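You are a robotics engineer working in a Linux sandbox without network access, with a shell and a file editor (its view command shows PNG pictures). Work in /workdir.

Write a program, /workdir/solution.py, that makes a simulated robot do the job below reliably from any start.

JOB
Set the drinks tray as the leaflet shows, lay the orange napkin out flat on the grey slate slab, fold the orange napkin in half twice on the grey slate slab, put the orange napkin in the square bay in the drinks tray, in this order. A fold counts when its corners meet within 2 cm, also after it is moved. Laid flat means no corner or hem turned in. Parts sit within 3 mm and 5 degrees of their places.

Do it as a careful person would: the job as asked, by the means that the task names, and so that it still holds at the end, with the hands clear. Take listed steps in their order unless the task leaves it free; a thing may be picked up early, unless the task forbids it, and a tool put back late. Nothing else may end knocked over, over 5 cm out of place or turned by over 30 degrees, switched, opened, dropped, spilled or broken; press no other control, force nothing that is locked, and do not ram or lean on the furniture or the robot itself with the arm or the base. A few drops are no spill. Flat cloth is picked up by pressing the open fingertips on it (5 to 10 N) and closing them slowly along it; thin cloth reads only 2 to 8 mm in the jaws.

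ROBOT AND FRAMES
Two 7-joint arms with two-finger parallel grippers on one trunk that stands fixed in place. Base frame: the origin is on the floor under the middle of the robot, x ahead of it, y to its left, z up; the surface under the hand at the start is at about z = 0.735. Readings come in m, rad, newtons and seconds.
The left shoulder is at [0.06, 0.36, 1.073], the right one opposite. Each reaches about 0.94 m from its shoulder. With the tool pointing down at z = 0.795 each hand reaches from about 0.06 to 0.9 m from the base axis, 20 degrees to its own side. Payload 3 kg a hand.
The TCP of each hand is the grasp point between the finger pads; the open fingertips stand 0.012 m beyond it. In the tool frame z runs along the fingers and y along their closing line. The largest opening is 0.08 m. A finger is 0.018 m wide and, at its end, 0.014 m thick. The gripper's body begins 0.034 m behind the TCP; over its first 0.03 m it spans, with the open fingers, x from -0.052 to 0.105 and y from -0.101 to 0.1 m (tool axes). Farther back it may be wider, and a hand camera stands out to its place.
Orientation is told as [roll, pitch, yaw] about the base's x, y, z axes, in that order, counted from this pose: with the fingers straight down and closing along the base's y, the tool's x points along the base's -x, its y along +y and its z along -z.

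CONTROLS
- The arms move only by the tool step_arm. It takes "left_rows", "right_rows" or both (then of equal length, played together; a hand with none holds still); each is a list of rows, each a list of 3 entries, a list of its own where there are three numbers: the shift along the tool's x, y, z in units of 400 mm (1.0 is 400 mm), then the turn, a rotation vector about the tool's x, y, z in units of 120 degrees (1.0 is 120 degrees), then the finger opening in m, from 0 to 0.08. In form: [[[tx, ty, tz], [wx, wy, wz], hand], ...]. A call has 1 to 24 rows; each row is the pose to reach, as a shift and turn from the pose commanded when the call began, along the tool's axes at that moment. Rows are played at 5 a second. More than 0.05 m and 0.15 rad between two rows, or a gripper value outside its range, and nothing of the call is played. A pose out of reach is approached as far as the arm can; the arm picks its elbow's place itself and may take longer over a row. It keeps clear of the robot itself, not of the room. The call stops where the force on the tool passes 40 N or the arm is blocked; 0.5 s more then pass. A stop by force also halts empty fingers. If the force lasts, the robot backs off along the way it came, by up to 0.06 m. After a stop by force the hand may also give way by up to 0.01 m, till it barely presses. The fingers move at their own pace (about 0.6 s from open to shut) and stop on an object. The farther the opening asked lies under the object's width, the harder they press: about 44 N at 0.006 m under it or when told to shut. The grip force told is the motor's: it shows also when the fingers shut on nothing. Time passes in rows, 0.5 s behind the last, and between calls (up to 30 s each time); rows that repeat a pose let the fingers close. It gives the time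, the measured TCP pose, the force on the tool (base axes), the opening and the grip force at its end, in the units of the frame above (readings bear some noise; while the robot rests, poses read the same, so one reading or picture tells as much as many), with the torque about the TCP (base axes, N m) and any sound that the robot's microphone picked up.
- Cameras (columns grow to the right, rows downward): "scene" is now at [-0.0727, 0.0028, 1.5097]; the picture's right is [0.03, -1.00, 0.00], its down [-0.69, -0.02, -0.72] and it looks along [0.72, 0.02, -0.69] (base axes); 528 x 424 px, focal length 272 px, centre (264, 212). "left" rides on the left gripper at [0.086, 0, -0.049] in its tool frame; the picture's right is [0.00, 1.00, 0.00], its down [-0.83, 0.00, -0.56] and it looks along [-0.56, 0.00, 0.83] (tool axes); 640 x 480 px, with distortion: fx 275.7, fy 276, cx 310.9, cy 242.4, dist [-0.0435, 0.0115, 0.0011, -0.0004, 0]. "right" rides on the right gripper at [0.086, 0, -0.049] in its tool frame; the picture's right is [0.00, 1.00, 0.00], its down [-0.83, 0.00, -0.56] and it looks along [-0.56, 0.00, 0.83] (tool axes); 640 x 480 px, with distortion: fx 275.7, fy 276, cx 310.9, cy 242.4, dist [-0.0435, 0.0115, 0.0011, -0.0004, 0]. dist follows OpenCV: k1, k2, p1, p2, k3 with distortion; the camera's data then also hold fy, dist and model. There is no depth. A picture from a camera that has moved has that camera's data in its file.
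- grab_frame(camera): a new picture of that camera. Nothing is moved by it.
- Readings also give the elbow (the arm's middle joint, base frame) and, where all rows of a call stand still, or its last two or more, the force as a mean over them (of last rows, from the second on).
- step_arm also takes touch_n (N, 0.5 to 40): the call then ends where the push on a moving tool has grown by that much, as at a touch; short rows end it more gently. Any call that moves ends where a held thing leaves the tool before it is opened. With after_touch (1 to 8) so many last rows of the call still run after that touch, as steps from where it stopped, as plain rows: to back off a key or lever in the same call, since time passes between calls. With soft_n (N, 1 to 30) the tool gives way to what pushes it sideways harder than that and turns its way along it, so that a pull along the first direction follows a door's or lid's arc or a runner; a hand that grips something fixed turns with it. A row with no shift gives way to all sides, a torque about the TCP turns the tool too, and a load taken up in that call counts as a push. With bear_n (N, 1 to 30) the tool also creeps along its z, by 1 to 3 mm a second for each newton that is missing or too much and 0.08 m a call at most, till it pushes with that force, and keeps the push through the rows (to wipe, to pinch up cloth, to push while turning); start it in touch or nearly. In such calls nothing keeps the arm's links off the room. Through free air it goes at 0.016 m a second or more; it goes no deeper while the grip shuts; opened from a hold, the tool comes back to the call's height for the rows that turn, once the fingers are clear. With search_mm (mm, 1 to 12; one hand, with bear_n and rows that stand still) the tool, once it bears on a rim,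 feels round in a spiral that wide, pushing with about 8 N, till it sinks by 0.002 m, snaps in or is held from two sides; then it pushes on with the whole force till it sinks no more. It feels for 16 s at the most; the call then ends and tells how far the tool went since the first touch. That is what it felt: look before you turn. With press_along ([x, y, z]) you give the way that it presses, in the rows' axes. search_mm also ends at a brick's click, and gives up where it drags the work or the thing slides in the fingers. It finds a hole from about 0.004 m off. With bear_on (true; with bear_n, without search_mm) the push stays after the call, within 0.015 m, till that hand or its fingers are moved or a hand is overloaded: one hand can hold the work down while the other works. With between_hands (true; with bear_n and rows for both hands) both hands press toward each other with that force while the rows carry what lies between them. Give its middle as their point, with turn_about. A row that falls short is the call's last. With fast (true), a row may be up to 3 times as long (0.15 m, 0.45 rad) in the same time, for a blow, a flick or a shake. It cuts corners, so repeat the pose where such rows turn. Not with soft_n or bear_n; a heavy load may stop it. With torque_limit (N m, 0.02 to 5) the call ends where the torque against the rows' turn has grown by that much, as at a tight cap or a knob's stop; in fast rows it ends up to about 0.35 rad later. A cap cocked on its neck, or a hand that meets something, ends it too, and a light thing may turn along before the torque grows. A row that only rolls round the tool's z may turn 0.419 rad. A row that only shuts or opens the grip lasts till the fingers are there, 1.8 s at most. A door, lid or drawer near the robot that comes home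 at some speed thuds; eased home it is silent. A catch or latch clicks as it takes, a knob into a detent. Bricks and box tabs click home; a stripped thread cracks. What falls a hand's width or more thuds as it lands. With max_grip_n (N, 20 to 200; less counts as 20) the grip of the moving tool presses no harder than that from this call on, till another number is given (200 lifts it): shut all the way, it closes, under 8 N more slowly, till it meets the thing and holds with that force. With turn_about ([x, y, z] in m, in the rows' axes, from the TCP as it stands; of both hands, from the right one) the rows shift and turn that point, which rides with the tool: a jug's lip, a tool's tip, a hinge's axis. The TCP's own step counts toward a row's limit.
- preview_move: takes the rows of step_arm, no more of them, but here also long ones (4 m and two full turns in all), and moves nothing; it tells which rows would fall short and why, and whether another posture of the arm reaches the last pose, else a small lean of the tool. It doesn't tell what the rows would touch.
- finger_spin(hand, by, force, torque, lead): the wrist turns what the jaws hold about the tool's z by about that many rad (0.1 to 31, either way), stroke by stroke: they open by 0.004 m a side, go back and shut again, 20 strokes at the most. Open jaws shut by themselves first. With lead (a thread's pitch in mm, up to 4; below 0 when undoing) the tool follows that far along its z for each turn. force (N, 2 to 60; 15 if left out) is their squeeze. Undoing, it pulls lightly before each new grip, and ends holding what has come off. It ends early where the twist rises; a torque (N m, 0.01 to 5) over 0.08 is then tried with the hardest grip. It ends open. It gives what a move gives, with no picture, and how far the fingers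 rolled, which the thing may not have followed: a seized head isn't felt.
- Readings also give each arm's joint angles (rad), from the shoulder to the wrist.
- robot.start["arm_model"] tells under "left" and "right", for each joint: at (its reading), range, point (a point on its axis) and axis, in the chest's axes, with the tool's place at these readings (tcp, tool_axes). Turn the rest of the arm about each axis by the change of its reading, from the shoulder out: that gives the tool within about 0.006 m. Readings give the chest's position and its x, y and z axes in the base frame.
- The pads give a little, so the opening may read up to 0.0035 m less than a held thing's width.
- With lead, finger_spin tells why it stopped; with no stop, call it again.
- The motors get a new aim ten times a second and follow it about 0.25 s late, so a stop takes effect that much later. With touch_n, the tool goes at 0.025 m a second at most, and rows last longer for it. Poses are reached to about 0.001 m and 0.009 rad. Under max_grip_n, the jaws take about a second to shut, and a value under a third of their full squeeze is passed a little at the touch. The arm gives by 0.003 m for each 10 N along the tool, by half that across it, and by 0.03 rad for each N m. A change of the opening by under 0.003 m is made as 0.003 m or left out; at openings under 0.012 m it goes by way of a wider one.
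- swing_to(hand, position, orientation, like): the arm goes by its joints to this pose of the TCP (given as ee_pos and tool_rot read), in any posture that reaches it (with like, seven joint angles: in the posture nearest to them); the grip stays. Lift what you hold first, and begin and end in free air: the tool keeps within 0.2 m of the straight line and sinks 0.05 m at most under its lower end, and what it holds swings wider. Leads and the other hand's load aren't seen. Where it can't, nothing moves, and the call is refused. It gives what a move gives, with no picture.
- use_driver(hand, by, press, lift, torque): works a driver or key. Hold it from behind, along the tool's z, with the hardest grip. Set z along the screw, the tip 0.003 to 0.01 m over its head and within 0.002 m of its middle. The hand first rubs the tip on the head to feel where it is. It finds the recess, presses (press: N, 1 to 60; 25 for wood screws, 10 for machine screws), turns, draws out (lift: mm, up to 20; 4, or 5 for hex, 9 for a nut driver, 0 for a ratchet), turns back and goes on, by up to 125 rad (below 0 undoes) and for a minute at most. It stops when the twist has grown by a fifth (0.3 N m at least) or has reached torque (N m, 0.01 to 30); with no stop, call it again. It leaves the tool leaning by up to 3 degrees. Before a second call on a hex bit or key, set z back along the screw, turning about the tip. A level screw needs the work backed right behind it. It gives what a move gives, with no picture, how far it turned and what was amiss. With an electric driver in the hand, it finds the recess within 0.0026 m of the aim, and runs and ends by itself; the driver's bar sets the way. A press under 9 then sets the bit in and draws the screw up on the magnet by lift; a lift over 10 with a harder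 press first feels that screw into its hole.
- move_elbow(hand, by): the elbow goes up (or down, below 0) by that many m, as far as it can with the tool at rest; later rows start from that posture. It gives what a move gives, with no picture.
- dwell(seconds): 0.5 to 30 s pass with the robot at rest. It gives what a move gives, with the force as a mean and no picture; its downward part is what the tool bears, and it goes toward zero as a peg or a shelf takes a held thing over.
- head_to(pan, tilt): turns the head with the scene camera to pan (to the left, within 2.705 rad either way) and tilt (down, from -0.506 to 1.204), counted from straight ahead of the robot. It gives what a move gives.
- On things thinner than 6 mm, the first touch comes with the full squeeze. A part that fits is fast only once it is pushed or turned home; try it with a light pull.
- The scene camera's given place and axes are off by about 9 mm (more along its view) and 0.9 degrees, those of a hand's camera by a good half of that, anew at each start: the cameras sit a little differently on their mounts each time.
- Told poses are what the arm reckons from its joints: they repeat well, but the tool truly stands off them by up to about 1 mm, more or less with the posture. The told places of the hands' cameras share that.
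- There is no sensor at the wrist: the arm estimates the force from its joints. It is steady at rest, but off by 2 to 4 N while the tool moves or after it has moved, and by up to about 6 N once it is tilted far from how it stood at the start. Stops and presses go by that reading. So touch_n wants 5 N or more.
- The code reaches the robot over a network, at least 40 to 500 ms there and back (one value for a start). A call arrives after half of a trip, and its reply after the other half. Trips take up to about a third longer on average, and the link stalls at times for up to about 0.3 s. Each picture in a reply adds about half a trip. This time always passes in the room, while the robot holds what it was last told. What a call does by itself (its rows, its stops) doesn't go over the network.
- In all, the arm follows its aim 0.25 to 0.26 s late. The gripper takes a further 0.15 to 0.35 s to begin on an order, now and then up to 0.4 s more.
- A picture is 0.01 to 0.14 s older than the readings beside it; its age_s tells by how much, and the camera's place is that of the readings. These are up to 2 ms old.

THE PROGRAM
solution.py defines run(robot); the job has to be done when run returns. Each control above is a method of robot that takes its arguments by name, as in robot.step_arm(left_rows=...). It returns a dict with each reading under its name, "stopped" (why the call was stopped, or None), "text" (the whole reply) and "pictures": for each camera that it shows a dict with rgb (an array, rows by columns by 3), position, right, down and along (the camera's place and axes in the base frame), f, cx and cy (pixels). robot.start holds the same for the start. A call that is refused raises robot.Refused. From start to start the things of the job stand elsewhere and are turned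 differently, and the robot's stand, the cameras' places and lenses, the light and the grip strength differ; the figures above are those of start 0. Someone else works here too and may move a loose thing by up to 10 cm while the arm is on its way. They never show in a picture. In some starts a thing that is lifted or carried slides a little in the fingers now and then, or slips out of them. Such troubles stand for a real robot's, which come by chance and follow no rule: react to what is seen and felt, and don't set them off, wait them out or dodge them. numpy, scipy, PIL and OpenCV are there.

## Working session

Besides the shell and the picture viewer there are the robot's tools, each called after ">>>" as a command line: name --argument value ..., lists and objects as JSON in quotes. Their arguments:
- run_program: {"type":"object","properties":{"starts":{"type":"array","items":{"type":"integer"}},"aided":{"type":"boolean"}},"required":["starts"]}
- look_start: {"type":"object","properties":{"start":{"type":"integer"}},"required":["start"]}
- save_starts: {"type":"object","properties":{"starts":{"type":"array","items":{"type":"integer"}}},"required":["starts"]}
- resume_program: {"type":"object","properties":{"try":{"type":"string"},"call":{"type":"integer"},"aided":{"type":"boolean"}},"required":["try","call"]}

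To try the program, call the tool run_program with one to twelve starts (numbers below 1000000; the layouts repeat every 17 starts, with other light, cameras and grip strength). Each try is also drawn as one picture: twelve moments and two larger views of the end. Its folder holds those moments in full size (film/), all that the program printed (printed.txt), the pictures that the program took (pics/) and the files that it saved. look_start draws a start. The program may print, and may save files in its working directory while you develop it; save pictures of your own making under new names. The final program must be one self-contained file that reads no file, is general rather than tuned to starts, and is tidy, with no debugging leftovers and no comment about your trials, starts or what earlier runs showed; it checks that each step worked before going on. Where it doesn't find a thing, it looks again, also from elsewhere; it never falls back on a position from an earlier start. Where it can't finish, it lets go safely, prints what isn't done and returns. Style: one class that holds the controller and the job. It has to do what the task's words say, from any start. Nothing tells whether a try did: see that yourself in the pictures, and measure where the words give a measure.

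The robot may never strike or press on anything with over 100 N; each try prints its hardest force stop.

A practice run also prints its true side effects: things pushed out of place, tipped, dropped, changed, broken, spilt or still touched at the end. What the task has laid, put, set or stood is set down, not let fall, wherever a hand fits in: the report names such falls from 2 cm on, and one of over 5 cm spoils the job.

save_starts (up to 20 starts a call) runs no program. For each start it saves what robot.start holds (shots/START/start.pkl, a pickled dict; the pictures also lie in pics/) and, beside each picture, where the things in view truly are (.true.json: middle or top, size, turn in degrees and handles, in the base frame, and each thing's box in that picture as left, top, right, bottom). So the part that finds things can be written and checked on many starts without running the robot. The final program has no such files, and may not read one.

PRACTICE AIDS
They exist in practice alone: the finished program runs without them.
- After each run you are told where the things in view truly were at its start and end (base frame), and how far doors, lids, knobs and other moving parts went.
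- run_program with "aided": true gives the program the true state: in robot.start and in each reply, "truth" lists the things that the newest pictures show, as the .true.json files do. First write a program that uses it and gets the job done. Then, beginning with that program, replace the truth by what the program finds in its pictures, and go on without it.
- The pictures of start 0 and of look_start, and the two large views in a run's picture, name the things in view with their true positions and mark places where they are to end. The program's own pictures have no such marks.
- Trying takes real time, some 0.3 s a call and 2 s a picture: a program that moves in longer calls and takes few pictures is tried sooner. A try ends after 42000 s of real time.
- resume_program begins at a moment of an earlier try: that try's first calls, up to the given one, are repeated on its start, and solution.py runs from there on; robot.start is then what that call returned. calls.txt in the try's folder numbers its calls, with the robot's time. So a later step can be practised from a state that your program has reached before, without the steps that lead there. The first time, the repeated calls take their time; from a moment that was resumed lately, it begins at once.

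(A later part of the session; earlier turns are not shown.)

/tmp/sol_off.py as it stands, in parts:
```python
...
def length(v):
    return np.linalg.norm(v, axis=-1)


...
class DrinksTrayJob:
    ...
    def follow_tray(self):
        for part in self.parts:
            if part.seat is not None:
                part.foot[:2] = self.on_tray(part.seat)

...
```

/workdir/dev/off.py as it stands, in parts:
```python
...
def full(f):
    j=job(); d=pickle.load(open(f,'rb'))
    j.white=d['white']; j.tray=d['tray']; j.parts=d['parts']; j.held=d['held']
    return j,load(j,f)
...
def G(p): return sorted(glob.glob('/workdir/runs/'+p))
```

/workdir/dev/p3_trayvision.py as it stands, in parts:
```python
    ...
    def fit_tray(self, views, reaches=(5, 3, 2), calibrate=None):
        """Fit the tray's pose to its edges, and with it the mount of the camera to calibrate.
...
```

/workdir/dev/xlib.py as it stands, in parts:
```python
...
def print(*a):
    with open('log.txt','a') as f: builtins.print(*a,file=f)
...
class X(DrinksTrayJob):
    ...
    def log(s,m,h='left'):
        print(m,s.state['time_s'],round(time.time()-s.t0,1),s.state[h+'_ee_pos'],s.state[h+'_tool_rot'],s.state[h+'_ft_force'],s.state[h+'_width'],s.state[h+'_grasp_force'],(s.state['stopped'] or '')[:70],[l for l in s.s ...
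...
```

```bash
cd /workdir; grep -B6 -A3 "NOTE \[" runs/041_start128/log.txt | cut -c1-200 | sed -n 1,40p; grep -n "other arm" runs/041_start129/log.txt | cut -c1-330 | head -3
```

```text
DO fold 137 952.9
DO draw_hem 137 952.9
  !left [-0.3  0.2 13.9] 960.3 1225.9 [0.5952, 0.3275, 0.7489] [-0.005, -0.002, -0.017] [2.6, 0.8, 0.7] 0.0699 0.1 stopped in row 5 (left hand): the force on the tool changed by as much []
SHOT 138 top 968.4 open 0.93 top 0.75 [[504, 456, -13], [502, 199, -16], [745, 195, 3], [756, 453, 6]] sides [253. 257. 244. 258.]
NAP 0.91 [1 1 1 1] [231 258 242 262]
C 138 [[504, 456, -13], [502, 199, -16], [745, 195, 3], [756, 453, 6]] top 15 open 0.93 gaps [244 253 257 258 356 360]
NOTE [0.4925 0.4952] 0.5109999999999989
SWING left True [0.49 0.49 0.96] True [-1.95  1.04  1.74  2.45 -1.1   1.26 -1.1 ] [0. 0. 0.] None
SWING left True [0.49 0.49 0.9 ] True [-2.07  0.85  1.39  2.64 -2.09  0.36 -0.5 ] [-0. -0.  0.] None
SWING right True [0.48 0.16 0.96] True [ 0.09  0.74  0.99  1.66 -0.67  1.12 -0.3 ] [-0.  1. -0.] None
--
REL down right 1.8 [[6, 0, 25], [10, 30, -6]]
SWING right True [ 0.38 -0.56  1.03] True [-0.59 -0.48  0.03  2.66  0.02  0.96 -0.8 ] [0. 0. 1.] None
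SWING left True [0.38 0.56 1.03] True [-0.59 -0.48  0.03  2.66  0.02  0.95 -0.8 ] [ 0. -0.  0.] None
SHOT 143 top 1063.4 open 0.5 top 0.748 [[683, 465, 9], [699, 210, 12], [681, 201, 2], [685, 459, 1]] sides [ 10. 256.  22. 258.]
NAP 0.54 [1 1 1 1] [136 260 132 267]
C 143 [[683, 465, 9], [699, 210, 12], [681, 201, 2], [685, 459, 1]] top 13 open 0.5 gaps [ 10  22 250 256 258 264]
NOTE [0.0059 0.0002 0.0022] 0.0051 [np.float64(0.0039), np.float64(0.0019)]
DO turn_napkin 143 1063.4
  !left [ 0.4  0.1 13.9] 1075.4 1417.3 [0.6252, 0.3337, 0.7489] [0.0, 0.0, -3.079] [2.0, 2.7, 3.5] 0.0801 0.0 stopped in row 5 (left hand): the force on the tool changed by as much []
SHOT 144 top 1085.1 open 0.5 top 0.748 [[570, 421, 10], [826, 389, 12], [831, 369, 2], [576, 423, 1]] sides [ 11. 258.  23. 261.]
--
DO fold 145 1103.3
DO draw_hem 145 1103.3
  !left [-0.2  0.4 14.1] 1111.4 1465.3 [0.5951, 0.2676, 0.7491] [0.002, 0.0, -0.031] [0.4, 1.9, 2.6] 0.0699 0.1 stopped in row 5 (left hand): the force on the tool changed by as much []
SHOT 146 top 1119.8 open 0.51 top 0.748 [[494, 324, 9], [754, 319, 12], [762, 301, 2], [499, 327, -1]] sides [ 12. 260.  22. 264.]
NAP 0.49 [1 1 1 1] [239 133 241 125]
C 146 [[494, 324, 9], [754, 319, 12], [762, 301, 2], [499, 327, -1]] top 13 open 0.51 gaps [ 12  22 255 260 264 269]
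NOTE [0.4916 0.496 ] 0.5109999999999989
SWING left True [0.48 0.36 0.96] True [-1.74  0.96  1.78  2.52 -1.04  1.2  -0.82] [-0.  0. -0.] None
SWING left True [0.48 0.36 0.9 ] True [-1.88  0.97  1.45  2.74 -2.14  0.52 -0.27] [-0.  0. -0.] None
SWING right True [0.48 0.15 0.96] True [ 0.06  0.76  1.03  1.66 -0.71  1.14 -0.28] [-0.  1.  0.] None
--
REL down right 2.1 []
SWING right True [ 0.38 -0.56  1.03] True [-0.59 -0.48  0.03  2.66  0.02  0.96 -0.8 ] [-0. -0.  0.] None
SWING left True [0.38 0.56 1.03] True [-0.6  -0.48  0.04  2.66  0.02  0.96 -0.8 ] [ 0. -0. -0.] None
SHOT 151 top 1216.8 open 0.26 top 0.754 [[673, 339, 9], [679, 333, 8], [684, 315, 1], [662, 342, 9]] sides [11.  9. 20. 36.]
NAP 0.28 [1 1 0 1] [127 136 128 136]
C 151 [[673, 339, 9], [679, 333, 8], [684, 315, 1], [662, 342, 9]] top 19 open 0.26 gaps [ 9 11 19 20 28 36]
NOTE [-0.0027  0.006  -0.0022] 0.0089 [np.float64(0.0137)]
197:  !right [-0.6 -0.2 -6.1] 540.7 778.9 [0.5695, 0.2155, 0.8236] [0.0, 0.001, 1.567] [-0.7, 1.4, -1.2] 0.0403 0.0  ['right hand out of reach, approached as far as the arm can: row 8 (row 8: the arm would meet the other arm; short by 0.006 m and 0.0 rad)']
468:  !right [  0.    0.3 -18.6] 1719.0 3054.6 [0.5697, 0.2238, 0.8109] [0.002, 0.004, 1.568] [-0.5, 1.7, 0.5] 0.0403 0.1  ['right hand out of reach, approached as far as the arm can: row 8 (row 8: the arm would meet the other arm; short by 0.019 m and 0.0 rad)']
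```

```bash
cd /workdir; cat > dev/t_chk.py <<'E'
import glob,re,sys,ast,numpy as np
rows=[]
for p in sys.argv[1:]:
  for f in sorted(glob.glob(f'/workdir/runs/{p}*/log.txt')):
    L=open(f).read().split('\n'); last=None
    for i,l in enumerate(L):
        if l.startswith('NOTE [') and l.count('[')==2 and L[i-1].startswith('C ') and 'bay' not in L[i-1]:
            C=np.array(ast.literal_eval(L[i-1][L[i-1].index('[['):L[i-1].index(']]')+2]),float)
            ex=np.array(l[6:l.index(']')].split(),float)*1e3; rest=[float(x)*1e3 for x in re.findall(r'\d\.\d+',l[l.index(']'):])]
            D=np.linalg.norm(C[:,None]-C[None],axis=-1)
            nm=f.split('/')[-2].replace('_start','/')
            if D.max()>150:
                o=np.argsort(C[:,1]); out=[]
                for pr in (o[:2],o[2:]):
                    t,b=sorted(pr,key=lambda k:-C[k,2]); out.append((C[t]-C[b]).astype(int).tolist())
                last=[nm,ex.round().astype(int).tolist(),np.round(rest).astype(int).tolist(),out,None,None]; rows.append(last)
            elif last: last[4]=int(D.max()); last[5]=(ex.round().astype(int).tolist(),np.round(rest).astype(int).tolist())
for r in sorted(rows,key=lambda r:max(np.linalg.norm(r[3],axis=1))): print(r[0],*[str(x).replace(' ','') for x in r[1:]])
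E
python3 dev/t_chk.py 038 039 040 041 | cut -c1-140
```

```text
041/129 [2,-3,1] [7,10,4] [[-4,-4,4],[1,-7,0]] 16 ([4,-2,1],[4,8])
041/118 [-6,4,2] [5,4,4] [[0,-3,8],[0,-6,0]] 12 ([0,0,1],[8,16])
041/126 [4,-8,2] [8,12,6] [[-9,-2,0],[-3,2,3]] 10 ([-2,3,0],[3,4])
041/119 [2,3,3] [5,6,4] [[-2,0,5],[-4,-4,8]] 15 ([0,1,2],[6,12])
041/127 [1,5,3] [4,4,2] [[1,-4,9],[-1,0,1]] 9 ([0,1,4],[7,12])
041/120 [-4,-3,2] [6,2,12] [[3,8,1],[-6,1,8]] 13 ([-4,4,2],[5,12])
041/127 [-2,6,-1] [5,2,6] [[-2,-6,6],[-2,0,10]] 11 ([-4,4,6],[5,4])
041/119 [2,1,4] [5,4,2] [[8,-1,1],[-10,2,1]] 9 ([-2,5,1],[5,4])
041/120 [-2,3,2] [4,2,2] [[8,-1,7],[3,3,2]] 13 ([0,4,0],[6,10])
041/118 [-3,3,1] [7,2,15] [[0,-3,10],[-9,3,10]] 6 ([0,3,1],[6,8])
041/124 [-12,2,3] [6,4,2] [[2,0,15],[-6,0,3]] 16 ([-2,4,-1],[6,2])
041/123 [-1,4,2] [4,4,8] [[0,-6,6],[-3,-2,15]] 19 ([-5,11,-2],[9,19])
041/128 [-7,-3,3] [9,12,6] [[-5,-5,17],[-3,-8,14]] 15 ([0,4,0],[3,4])
041/126 [2,-2,2] [12,16,4] [[-6,0,20],[-7,-1,12]] None None
041/128 [6,0,2] [5,4,2] [[18,9,10],[-2,6,8]] 35 ([-3,6,-2],[9,14])
041/121 [-14,11,1] [10,28,8] [[0,-17,17],[3,-6,3]] None None
041/126 [0,-5,3] [10,13,2] [[-4,-6,12],[-20,-3,13]] 32 ([0,-1,10],[20,36])
041/124 [-5,1,3] [5,2,4] [[2,2,13],[-20,4,14]] 15 ([-1,4,-1],[6,2])
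041/121 [-24,5,-11] [26,67,2] [[-14,52,1],[-13,32,14]] None None
```

```bash
cd /workdir; cat dev/pv.py; cat dev/off.py | head -60; python3 dev/pv.py 2 0.55 runs/041_start128/143*.pkl runs/041_start126/134*.pkl runs/041_start124/126*.pkl runs/041_start118/113*.pkl
```

```text
# pv.py cols mm/px files: sharpened plan views round the napkin with true corners
exec(open('/workdir/dev/off.py').read())
ims=[]
for f in sys.argv[3:]:
    j,v=full(f); T=truth([v],'napkin')[0]; C=np.array(T['corners']+T['own_corners']); m=float(sys.argv[2])/1000
    P=j.grid(C[:,:2].min(0)-0.025,C[:,:2].max(0)+0.025,m)[::-1,::-1]; c=j.plan_view(v,at(P,C[:,2].min()+0.002))[0]
    im=label(c+1.2*(c-cv2.GaussianBlur(c,(0,0),3)),f.split('/')[-2].replace('start','')+'/'+os.path.basename(f)[:3])
    for q in T['own_corners']: cv2.circle(im,tuple(((P[0,0]-q[:2])/m)[::-1].round().astype(int).tolist()),2,(0,0,255),-1)
    ims.append(im)
save(ims,int(sys.argv[1]))
import glob,pickle,sys,os
src=''.join(open(f).read() for f in sorted(glob.glob('/workdir/dev/p[0-9]*.py')))
open('/tmp/sol_off.py','w').write(src)
exec(compile(src,'/tmp/sol_off.py','exec'),globals())
np.set_printoptions(precision=4,suppress=True,linewidth=200)
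SURVEY=[0,1,19,3,5,6,24,9,10,28,12,13]
def job():
    return DrinksTrayJob(SimpleNamespace(start=pickle.load(open('/workdir/shots/0/start.pkl','rb'))))
def load(j,f):
    d=pickle.load(open(f,'rb')); j.state.update(d['st'])
    if 'mount' in d: j.mount=d['mount']
    v=j.view_of(d.get('cam','right'),d['pic']); v.truth=d.get('truth'); v.raw=d['pic']['rgb']; v.d=d; return v
def truth(vs,name):
    o={}
    for v in vs:
        for t in v.truth:
            if t['name'].endswith(name): o[str(t)]=t
    return list(o.values())
def save(ims,cols,out='/workdir/v/a.png',sc=1):
    ims=[np.clip(i,0,255).astype(np.uint8) for i in ims]
    ims=[np.dstack([i]*3) if i.ndim==2 else i for i in ims]
    H=max(i.shape[0] for i in ims);W=max(i.shape[1] for i in ims)
    ims=[cv2.copyMakeBorder(i,0,H-i.shape[0]+1,0,W-i.shape[1]+1,0) for i in ims]
    while len(ims)%cols: ims.append(ims[0]*0)
    im=np.vstack([np.hstack(ims[i:i+cols]) for i in range(0,len(ims),cols)])[:,:,::-1]
    if sc!=1: im=cv2.resize(im,None,fx=sc,fy=sc,interpolation=cv2.INTER_AREA if sc<1 else cv2.INTER_CUBIC)
    cv2.imwrite(out,im)
def label(im,t):
    im=np.ascontiguousarray(np.clip(im,0,255).astype(np.uint8)); cv2.putText(im,t,(2,11),0,0.38,(0,0,0),3); cv2.putText(im,t,(2,11),0,0.38,(255,255,0),1); return im
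NAMES={'decanter':'decanter','stopper':'glass stopper','pot':'olive pot','lid':'pot lid','glass':'liqueur glass','ring':'stopper ring'}
def trueparts(j,vs):
    return [j.part(k,[*t['centre'][:2],t['foot_top_z'][0]]) for k,n in NAMES.items() for t in truth(vs,n)]
def survey(s):
    cal=pickle.load(open('/workdir/dev/cal.pkl','rb'))
    j=job(); j.mount=cal[s][0]; j.tray=cal[s][1]['right']
    vs=[load(j,f) for f in sorted(glob.glob(f'/workdir/runs/006_start{s}/*.pkl'))]
    j.balance_colours(vs[:5]); j.balance_colours(vs[5:8])
    return j,vs
def full(f):
    j=job(); d=pickle.load(open(f,'rb'))
    j.white=d['white']; j.tray=d['tray']; j.parts=d['parts']; j.held=d['held']
    return j,load(j,f)
def dots(im,P,c,sc=1):
    for q in P: cv2.circle(im,tuple(np.round(np.clip((q+0.5)*sc-0.5,-9999,9999)).astype(int).tolist()),1 if sc>1.5 else 0,c,-1)
def overlay(j,v,parts=None,sc=1):
    im=cv2.resize(v.raw,None,fx=sc,fy=sc,interpolation=cv2.INTER_CUBIC)
    for p in (j.parts+([j.carried(v.camera)] if j.held.get(v.camera) else []) if parts is None else parts):
        try: dots(im,j.outline(v,p)[1],(255,0,255),sc)
        except Exception as e: pass
    P=j.tray_edges(v,False)[0]; dots(im,j.project(v,at(j.on_tray(P),P[:,2])),(0,255,255),sc)
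    return im
def G(p): return sorted(glob.glob('/workdir/runs/'+p))
```

View /workdir/v/a.png

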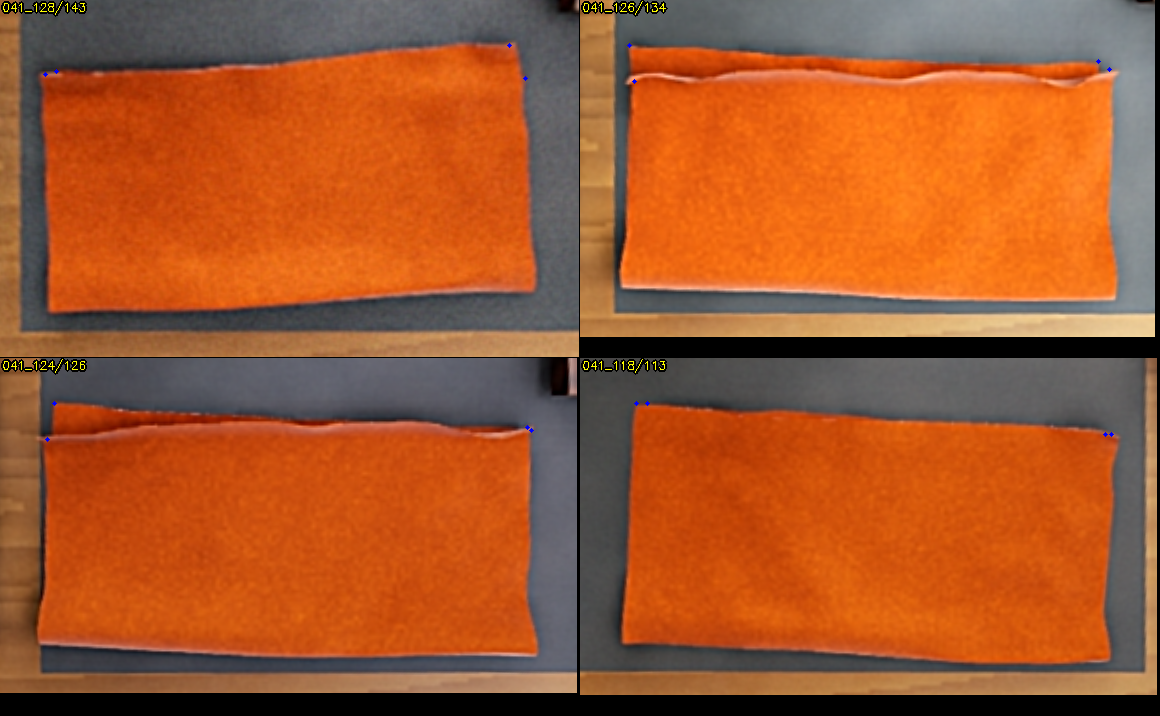

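```bash
cd /workdir; cat dev/t_dec.py | head -40; for h in left right; do python3 dev/t_dec.py 041 1 $h | cut -c1-150; done
```

```text
# decomposition of the landing error: argv = prefix, fold no., hand
exec(open('/workdir/dev/off.py').read())
F=int(sys.argv[2]); H=sys.argv[3]; rows=[]
f2=lambda a:'(%3d,%3d)'%tuple(np.round(1e3*a[:2]))
print('run   goal-L1   grip(y,depth) tip-goal  L1 landg  L1 wipe  top-tip@down  settles  final  turn')
for r in G(sys.argv[1]+'_start*'):
    L=open(r+'/log.txt').read().split('\n')
    S=[(i,l) for i,l in enumerate(L) if l.startswith('SHOT') and 'open' in l]
    for i,l in enumerate(L):
        if not l.startswith('REL down left'): continue
        k=max(n for n,(a,_) in enumerate(S) if a<i)
        if k+1>=len(S) or (float(S[k+1][1].split()[5])<.4)!=(F==2): continue
        def get(n):
            j,v=full(glob.glob(r+'/%03d*.pkl'%int(S[n][1].split()[1]))[0]); j.__dict__.update({k:x for k,x in pickle.load(open(r+'/state.pk','rb')).items() if k in('slab','stage')})
            return j,v,np.array(truth([v],'napkin')[0]['own_corners'])
        g={}
        for h,n in (('left',k-2),('right',k-1)):
            j,v,A=get(n); j.look=lambda c:v
            try: g[h]=j.far_corner(h,np.array([j.slab[0,0]+.138,j.pose(h)[0][1]+SIDE[h]*.012]))
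            except Mishap: g[h]=np.zeros(2)
        j,v,D=get(k); p,a=j.pose(H); tip=p+.012*a[:,2]; E=get(k+1)[2]
        if F==1:
            side=np.argsort(np.abs(D[:,1]-tip[1]))[:2]; lo,top=sorted(side,key=lambda n:A[n,2])
        else:
            n=k
            while float(S[n][1].split()[5])<.85: n-=1
            C=get(n)[2]; lo,top=sorted(np.argsort(C[:,0])[2:],key=lambda i:C[i,1])
        rel=(D[top]-tip)@a*[1,1,-1]
        row=[g[H]-A[lo,:2],rel[[0,2]],tip[:2]-g[H],(D[lo]-A[lo])[:2],(E[lo]-D[lo])[:2],(D[top]-tip)[:2],(E[top]-D[top]-E[lo]+D[lo])[:2],(E[top]-E[lo])[:2]]; rows.append(row)
        print(r[-3:],*map(f2,row),'%.2f'%bearing(-across(g['left']-g['right'])),'z%d,%d'%(1e3*(A[lo,2]-TABLE),1e3*(E[top,2]-TABLE)))
print('avg',*map(f2,np.mean(rows,0))); print(' sd',*map(f2,np.std(rows,0)))
run   goal-L1   grip(y,depth) tip-goal  L1 landg  L1 wipe  top-tip@down  settles  final  turn
118 (  2,  3) ( 10, 16) (-22,-11) (  6,  1) (  1, -1) (  0, 10) ( 26, -8) (  0, -6) -0.02 z1,1
118 (  1, -2) ( 17, 17) (-22,-12) (  6,  0) (  1,  0) (  0, 17) ( 18,  0) ( -9,  3) 0.00 z2,13
119 ( -2,  1) ( 14, 15) (-24,-11) (  5,  1) (  1,  0) (  0, 14) ( 21, -1) (-10,  2) -0.01 z1,2
119 ( -2,  0) ( 16, 16) (-23,-13) (  2,  1) (  1, -1) (  0, 16) ( 23, -6) ( -4, -4) -0.00 z1,9
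120 (  9,  8) ( 18, 17) (-25,-13) (  6,  2) (  1,  0) (  1, 18) ( 24, -8) (  3,  3) -0.04 z16,10
120 (  0,  0) ( 17, 14) (-22,-12) (  6, -1) (  0,  0) (  0, 17) ( 22, -5) ( -6,  1) -0.01 z1,9
121 ( -5,  5) ( 43, 11) (-24, -8) (  0,  0) (  0,  1) ( -5, 43) ( 20, -8) (-13, 32) -0.10 z1,15
121 (  7,  0) ( 13, 21) (-25,-13) (  4,  1) (  4, -1) (  1, 13) ( 24, -5) (  3, -6) -0.02 z12,12
123 (  2, -1) ( 18, 16) (-21,-11) (  6,  0) (  1,  0) (  0, 18) ( 21, -8) ( -3, -2) 0.00 z1,16
124 ( -2,  0) ( 17, 16) (-24,-11) (  5,  1) (  0,  0) (  0, 17) ( 25, -5) ( -6,  0) -0.02 z1,4
124 ( -2,  1) ( 16, -1) (-24,-11) (  7,  1) (  2,  0) (  0, 16) ( 13, -1) (-20,  4) -0.00 z1,15
126 ( -3,  1) ( 17, 20) (-23,-12) (  3,  0) (  0,  0) (  1, 17) ( 25, -4) ( -3,  2) -0.03 z1,4
126 ( -4,  0) ( 20, -6) (-21,-12) (  7,  1) (  0,  1) (  0, 20) ( 13, -9) (-20, -3) 0.00 z7,17
126 ( -4, -1) ( 18, -6) (-22,-13) (  4,  0) (  0,  0) ( -1, 18) ( 24, -5) ( -7, -1) 0.00 z5,15
127 (  1,  6) ( 12, 16) (-24,-11) (  5,  2) (  0,  0) (  1, 12) ( 26, -6) ( -1,  0) -0.03 z3,4
127 (  1,  3) ( 12, 21) (-23,-11) (  3,  2) (  0,  0) (  0, 12) ( 23, -2) ( -2,  0) 0.00 z1,11
128 (  2,  4) ( 15, 17) (-22,-11) (  4,  1) (  0,  0) (  0, 14) ( 22, -1) ( -2,  6) -0.03 z6,9
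128 (  5,  1) ( 14, 16) (-25,-12) (  4,  0) (  0, -1) (  0, 14) ( 21,-10) ( -3, -8) -0.02 z7,17
129 ( -1, -1) ( 13, 14) (-20,-14) (  1, -1) (  1,  1) (  0, 13) ( 23, -6) (  1, -7) 0.02 z1,1
avg (  0,  1) ( 17, 13) (-23,-12) (  4,  1) (  1,  0) (  0, 17) ( 22, -5) ( -5,  1)
 sd (  4,  3) (  7,  8) (  1,  1) (  2,  1) (  1,  1) (  1,  7) (  4,  3) (  6,  8)
run   goal-L1   grip(y,depth) tip-goal  L1 landg  L1 wipe  top-tip@down  settles  final  turn
118 ( -2, -1) ( 15, 18) (-26, 10) ( -8, -6) (  0,  1) (  0,-19) ( 20,  1) (  0, -3) -0.02 z10,14
118 ( -3, -2) ( 13, 21) (-24, 11) (  0,  1) ( -1,  0) (  0,-17) ( 26,  7) (  0, -3) 0.00 z1,11
119 ( -1,  1) ( 13, 15) (-22, 10) ( -3,  3) (  1, -1) ( -1,-16) ( 29,  7) (  8, -1) -0.01 z1,2
119 ( -3,  1) ( 11, 19) (-26, 12) (  1,  2) (  0, -1) ( -1,-15) ( 29,  4) ( -2,  0) -0.00 z1,6
120 (  1, -3) ( 12, 19) (-24, 14) ( -5, -1) (  0,  0) (  0,-16) ( 26,  4) (  8, -1) -0.04 z6,11
120 ( -1,  1) ( 10, 20) (-26, 12) ( -3,  2) (  1, -1) (  0,-15) ( 27, 12) (  3,  8) -0.01 z5,6
121 (  7, 19) ( -6, -8) (-23, 13) (  0,  0) (  0,  0) ( -4,  8) (  6, 12) (-14, 52) -0.10 z1,2
121 ( 16,-11) ( 19,  2) (-26, 12) ( -1,  1) (  2,  1) (  0,-19) (  9,  2) (  0,-17) -0.02 z9,21
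123 (  3,-10) (  2, 23) (-26, 10) ( -2, -1) (  6, -2) (  0, -8) ( 22,  1) (  0, -6) 0.00 z16,16
124 (  1, -2) ( 15, -2) (-23, 11) ( -5,  0) (  0, -1) (  2,-14) ( 17,  5) (  2,  0) -0.02 z5,17
124 (  0, -1) ( 18,  3) (-25, 10) ( -5, -6) (  1,  1) (  0,-18) ( 22,  5) (  2,  2) -0.00 z13,14
126 ( -2, -2) (  4, 25) (-25, 11) ( -2,  0) (  3,  1) (  0,-10) ( 34,  2) (  9,  2) -0.03 z1,1
126 ( -2, -3) ( 16,  1) (-24, 11) (  0,  0) (  0,  0) ( -1,-16) ( 22,  2) ( -4, -6) 0.00 z1,13
126 (  1, -1) ( 11, 21) (-24, 12) (  4,  2) ( -1, -1) (  0,-16) ( 21,  7) ( -6,  0) 0.00 z3,21
127 ( -2, -1) ( 14, 17) (-23, 11) ( -1,  1) (  0,  0) (  0,-18) ( 25,  5) (  1, -4) -0.03 z1,10
127 (  0,  0) ( 12, 20) (-25, 11) (  2,  1) (  0,  0) (  0,-16) ( 25,  1) ( -2, -6) 0.00 z1,8
128 ( -1,  0) (  6, 25) (-23, 11) (  6,  2) ( -2, -1) (  0,-12) ( 48, 12) ( 18,  9) -0.03 z3,12
128 (  1, -5) ( 17,  3) (-24, 12) (  0,  0) (  0, -1) (  0,-17) ( 18,  5) ( -5, -5) -0.02 z1,18
129 ( -7, -7) ( 16, 11) (-24, 12) ( -6, -1) (  0, -1) (  0,-19) ( 20,  9) ( -4, -4) 0.02 z1,5
avg (  0, -2) ( 12, 13) (-24, 11) ( -1,  0) (  1,  0) (  0,-14) ( 23,  5) (  1,  1)
 sd (  5,  6) (  6, 10) (  1,  1) (  3,  2) (  2,  1) (  1,  6) (  9,  4) (  7, 13)
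```

```bash
cd /workdir; cat dev/p3_trayvision.py | sed -n 1,99p; cat > dev/t_tq.py <<'E'
exec(open('/workdir/dev/off.py').read())
for r in G('041_start*')+G('038_start*'):
    if not os.path.exists(r+'/state.pk'): continue
    fs=sorted(glob.glob(r+'/*top.pkl')); out=[]
    for f in fs[:1]+fs[-1:]+sorted(glob.glob(r+'/*bay.pkl'))[-1:]:
        j,v=full(f); t=j.tray.copy(); q=[]
        for d in ((0,0),(.012,0),(0,.012),(.03,.03),(0,-.05)):
            j.tray=t+(*d,0); j.follow_tray(); q.append('%.2f'%j.fit_tray([v],(6,3,2))[0]+('/%d'%(1e3*length(j.tray[:2]-t[:2])) if sum(d)==0 or float(j.fit_tray([v],(2,))[0])>.4 else ''))
        out.append(' '.join(q))
    print(r[-3:],' | '.join(out))
E
python3 dev/t_tq.py 2>&1 | cut -c1-170 | head -24
```

```text
    # ---------------------------------------------------------- seeing the tray

    def on_tray(self, uv, tray=None):
        """Points of the tray's own frame in the plan of the room."""
        tray = self.tray if tray is None else tray
        uv = np.asarray(uv, float)
        return tray[:2] + uv[..., :1] * heading(tray[2]) + uv[..., 1:2] * across(heading(tray[2]))

    def in_tray(self, xy):
        offset = np.asarray(xy)[..., :2] - self.tray[:2]
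        return np.stack([offset @ heading(self.tray[2]), offset @ across(heading(self.tray[2]))], axis=-1)

    def spot_tray(self, views, near=None):
        """The rough pose of the tray from its pale bay with dark wood all round, anywhere or near a given pose."""
        pitch = 0.004
        places = self.grid((0.36, -0.75), (1.16, 0.6), pitch)
        total, count = np.zeros(places.shape[:2]), np.zeros(places.shape[:2])
        for view in views:
            colours, seen = self.plan_view(view, at(places, TRAY_TOP - 0.005))
            total += seen * np.log(colours[..., 1] + 25.0)
            count += seen
        picture = np.where(count > 0, total / np.maximum(count, 1), total.sum() / count.sum()).astype(np.float32)
        window = self.grid((-0.24, -0.24), (0.242, 0.242), pitch)
        best = (-1.0, None)
        for angle in np.radians(np.arange(-180, 180, 2.0)) if near is None else near[2] + np.radians(np.arange(-40, 41, 2.0)):
            uv = np.stack([window @ heading(angle), window @ across(heading(angle))], axis=-1)
            beside, beyond = np.abs(uv - BAY_MIDDLE) < BAY_HALF, np.max(np.abs(uv) - TRAY_HALF, axis=-1)
            sides = [(beyond < 0) & beside[..., 1 - k] & (sign * (uv - BAY_MIDDLE)[..., k] > BAY_HALF[k]) for k in (0, 1) for sign in (1, -1)]
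            lining, table, *wood = (cv2.matchTemplate(picture, (mask / mask.sum()).astype(np.float32), cv2.TM_CCORR)
                                    for mask in (beside.all(axis=-1), np.abs(beyond - 0.008) < 0.008, *sides))
            match = np.prod(np.maximum([table - wood[0], *(lining - wood)], 0), axis=0)
            centres = places[:match.shape[0], :match.shape[1]] - window[0, 0]
            if near is not None:
                match *= length(centres - near[:2]) < 0.13
            if match.max() > best[0]:
                best = (float(match.max()), np.append(centres.reshape(-1, 2)[match.argmax()], angle))
        return best[1]

    def tray_edges(self, view, bay_only):
        """Points (u, v, z) on the tray's edges that this view shows, their bright sides and their kinds."""
        eye = self.in_tray(self.frame(view)[0])
        points, bright, rising = [], [], []
        for axis, sign in itertools.product((0, 1), (-1, 1)):
            out, along = sign * np.eye(2)[axis], np.eye(2)[1 - axis]
            for middle, half, is_bay in ((BAY_MIDDLE, BAY_HALF, True), (np.zeros(2), TRAY_HALF, False)):
                inside = (eye - middle) @ out < half[axis]
                if is_bay or (inside and not bay_only):
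                    steps = np.arange(0.016 - half[1 - axis], half[1 - axis] - 0.015, 0.005)
                    points.append(at(middle + out * half[axis] + steps[:, None] * along, TRAY_FLOOR if is_bay and inside else TRAY_TOP))
                    bright.append(np.tile(-out if is_bay else out, (len(steps), 1)))
                    rising.append(np.full(len(steps), is_bay))
        for kind, seats in ({} if bay_only else SEATS).items():
            ring = heading(np.arange(0, 2 * np.pi, 0.004 / SEAT_RADIUS[kind]))
            for seat in seats:
                points.append(at(seat + SEAT_RADIUS[kind] * ring, TRAY_TOP))
                bright.append(ring)
                rising.append(np.full(len(ring), True))
        return np.concatenate(points), np.concatenate(bright), np.concatenate(rising)

    def match_tray(self, view, reach, free=None):
        points, bright, rising = self.tray_edges(view, reach > 8)
        pixels, beside, ahead = (self.project(view, at(self.on_tray(points[:, :2] + 0.001 * shift), points[:, 2]))
                                 for shift in (0 * bright, across(bright), bright))
        normals = across(unit(beside - pixels))
        normals *= np.sign(np.sum(normals * (ahead - pixels), axis=1))[:, None]
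        found, weights = self.find_edges(view, pixels, normals, reach, rising, free)
        shown = self.in_sight(view, pixels, free)
        return SimpleNamespace(view=view, points=points[shown], found=found[shown], normals=normals[shown], weights=weights[shown])

    def tray_misfit(self, match, tray):
        pixels = self.project(match.view, at(self.on_tray(match.points, tray), match.points[:, 2]))
        return np.sum((pixels - match.found) * match.normals, axis=1)

    def fit_tray(self, views, reaches=(5, 3, 2), calibrate=None):
        """Fit the tray's pose to its edges, and with it the mount of the camera to calibrate.

        Gives for each view the share of its edge points that agree."""
        masks = [self.unhidden(view) for view in views]
        for reach in reaches:
            matches = [self.match_tray(view, reach, free) for view, free in zip(views, masks)]

            def misfit(values):
                terms = [(values[:3] - self.tray) / [0.01, 0.01, 0.05]]
                if calibrate:
                    self.mount[calibrate] = values[3:].copy()
                    terms.append(values[3:] / np.repeat([0.003, 0.006], 3))
                return np.concatenate(terms + [m.weights * self.tray_misfit(m, values[:3]) for m in matches])

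            start = np.concatenate([self.tray, self.mount[calibrate] if calibrate else []])
            values = least_squares(misfit, start, loss="soft_l1" if reach > 8 else "cauchy", f_scale=reach / 5, x_scale=0.001, max_nfev=25).x
            misfit(values)
            self.tray = values[:3]
        return [np.sum((np.abs(self.tray_misfit(m, self.tray)) < 1.2) & (m.weights > 0.05)) / max(len(m.points), 40) for m in matches]

    def balance_colours(self, views):
        lining = at(self.on_tray(self.grid(BAY_MIDDLE - 0.05, BAY_MIDDLE + 0.05, 0.004)), TRAY_FLOOR)
        shades = [np.median(colours[seen], axis=0) for colours, seen in (self.plan_view(v, lining) for v in views) if seen.sum() > 50]
        self.white[views[0].camera] = np.median([shade for shade in shades if shade.max() < 245] or shades, axis=0)

118 0.97/1 0.61/8 0.92/7 0.39/45 0.80/45 | 0.95/0 0.59/8 0.91/7 0.35 0.77/45 | 0.88/0 0.52/16 0.70/11 0.27 0.37
119 0.33/0 0.20 0.18 0.17 0.10 | 0.33/0 0.20 0.20 0.17 0.12 | 0.98/0 0.55/9 0.77/12 0.22 0.22
120 0.94/0 0.54/8 0.84/7 0.40/40 0.75/45 | 0.93/0 0.57/8 0.85/7 0.39 0.71/45 | 0.96/0 0.57/20 0.81/12 0.22 0.55/50
121 0.70/1 0.20 0.78/12 0.05 0.45/50 | 0.76/0 0.18/8 0.84/12 0.00 0.47/50
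123 0.95/0 0.46/19 0.91/7 0.31 0.76/45 | 0.96/0 0.46/19 0.91/7 0.27 0.78/45
124 0.65/0 0.47/11 0.60/12 0.40 0.25 | 0.65/1 0.47/11 0.45/15 0.42/43 0.28 | 0.91/0 0.63/10 0.73/12 0.37 0.47/47
126 0.99/1 0.63/10 0.83/6 0.30 0.60/49 | 0.97/1 0.62/10 0.83/6 0.27 0.60/48
127 0.92/0 0.61/8 0.76/8 0.32 0.64/50 | 0.91/0 0.58/8 0.77/8 0.29 0.57/51 | 0.83/1 0.53/12 0.59/13 0.16 0.45/51
128 0.30/0 0.33 0.17 0.23 0.12 | 0.35/0 0.35 0.20 0.28 0.20 | 0.91/0 0.57/8 0.71/12 0.32 0.41/47
129 0.96/1 0.64/8 0.88/7 0.35 0.76/46 | 0.95/1 0.76/7 0.88/7 0.35 0.72/46
t82 0.93/1 0.56/8 0.88/9 0.35 0.70/45 | 0.97/1 0.54/9 0.93/8 0.36 0.46/52 | 0.83/0 0.63/11 0.28 0.17 0.34
t83 0.99/1 0.52/8 0.97/6 0.38 0.78/46 | 0.99/1 0.55/8 0.97/6 0.37 0.76/46 | 0.95/1 0.50/7 0.75/10 0.30 0.50/48
t84 0.95/0 0.53/8 0.92/8 0.26 0.76/44 | 0.99/0 0.62/8 0.97/8 0.32 0.48/54 | 0.86/0 0.75/0 0.32 0.21 0.41
t85 0.38/2 0.15 0.20 0.20 0.07 | 0.35/2 0.20 0.21 0.23 0.05 | 0.97/0 0.56/10 0.77/12 0.23 0.21
t86 0.94/1 0.53/10 0.85/7 0.39 0.73/46 | 0.93/1 0.54/9 0.84/7 0.36 0.71/46 | 0.93/1 0.58/20 0.73/11 0.24 0.45/52
t87 0.58/0 0.20 0.66/13 0.09 0.65/49 | 0.69/1 0.17 0.69/13 0.09 0.60/49 | 0.98/0 0.53/9 0.77/13 0.19 0.50/54
t88 0.95/1 0.54/9 0.84/8 0.41 0.75/45 | 1.00/1 0.54/19 0.99/8 0.40/49 0.59/53 | 0.90/0 0.62/11 0.25 0.18 0.30
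t89 0.96/0 0.48/18 0.92/8 0.32 0.79/45 | 0.96/0 0.48/18 0.92/8 0.26 0.77/44 | 0.88/0 0.52/17 0.54/7 0.40 0.35
t90 0.53/0 0.38 0.76/12 0.28 0.49/50 | 0.84/0 0.38 0.69 0.47/44 0.37 | 0.94/0 0.73/10 0.71/12 0.27 0.45/48
t91 0.33/0 0.32 0.25 0.21 0.05 | 0.35/0 0.40 0.15 0.25 0.07 | 0.93/0 0.54/8 0.73/12 0.20 0.20
t92 0.99/1 0.60/8 0.87/8 0.34 0.71/46 | 0.98/1 0.61/7 0.86/9 0.36 0.71/45 | 0.91/1 0.58/8 0.60/6 0.31 0.34
t93 0.94/0 0.56/13 0.82/7 0.42/41 0.64/49 | 0.97/0 0.60/13 0.83/7 0.37 0.63/49
```

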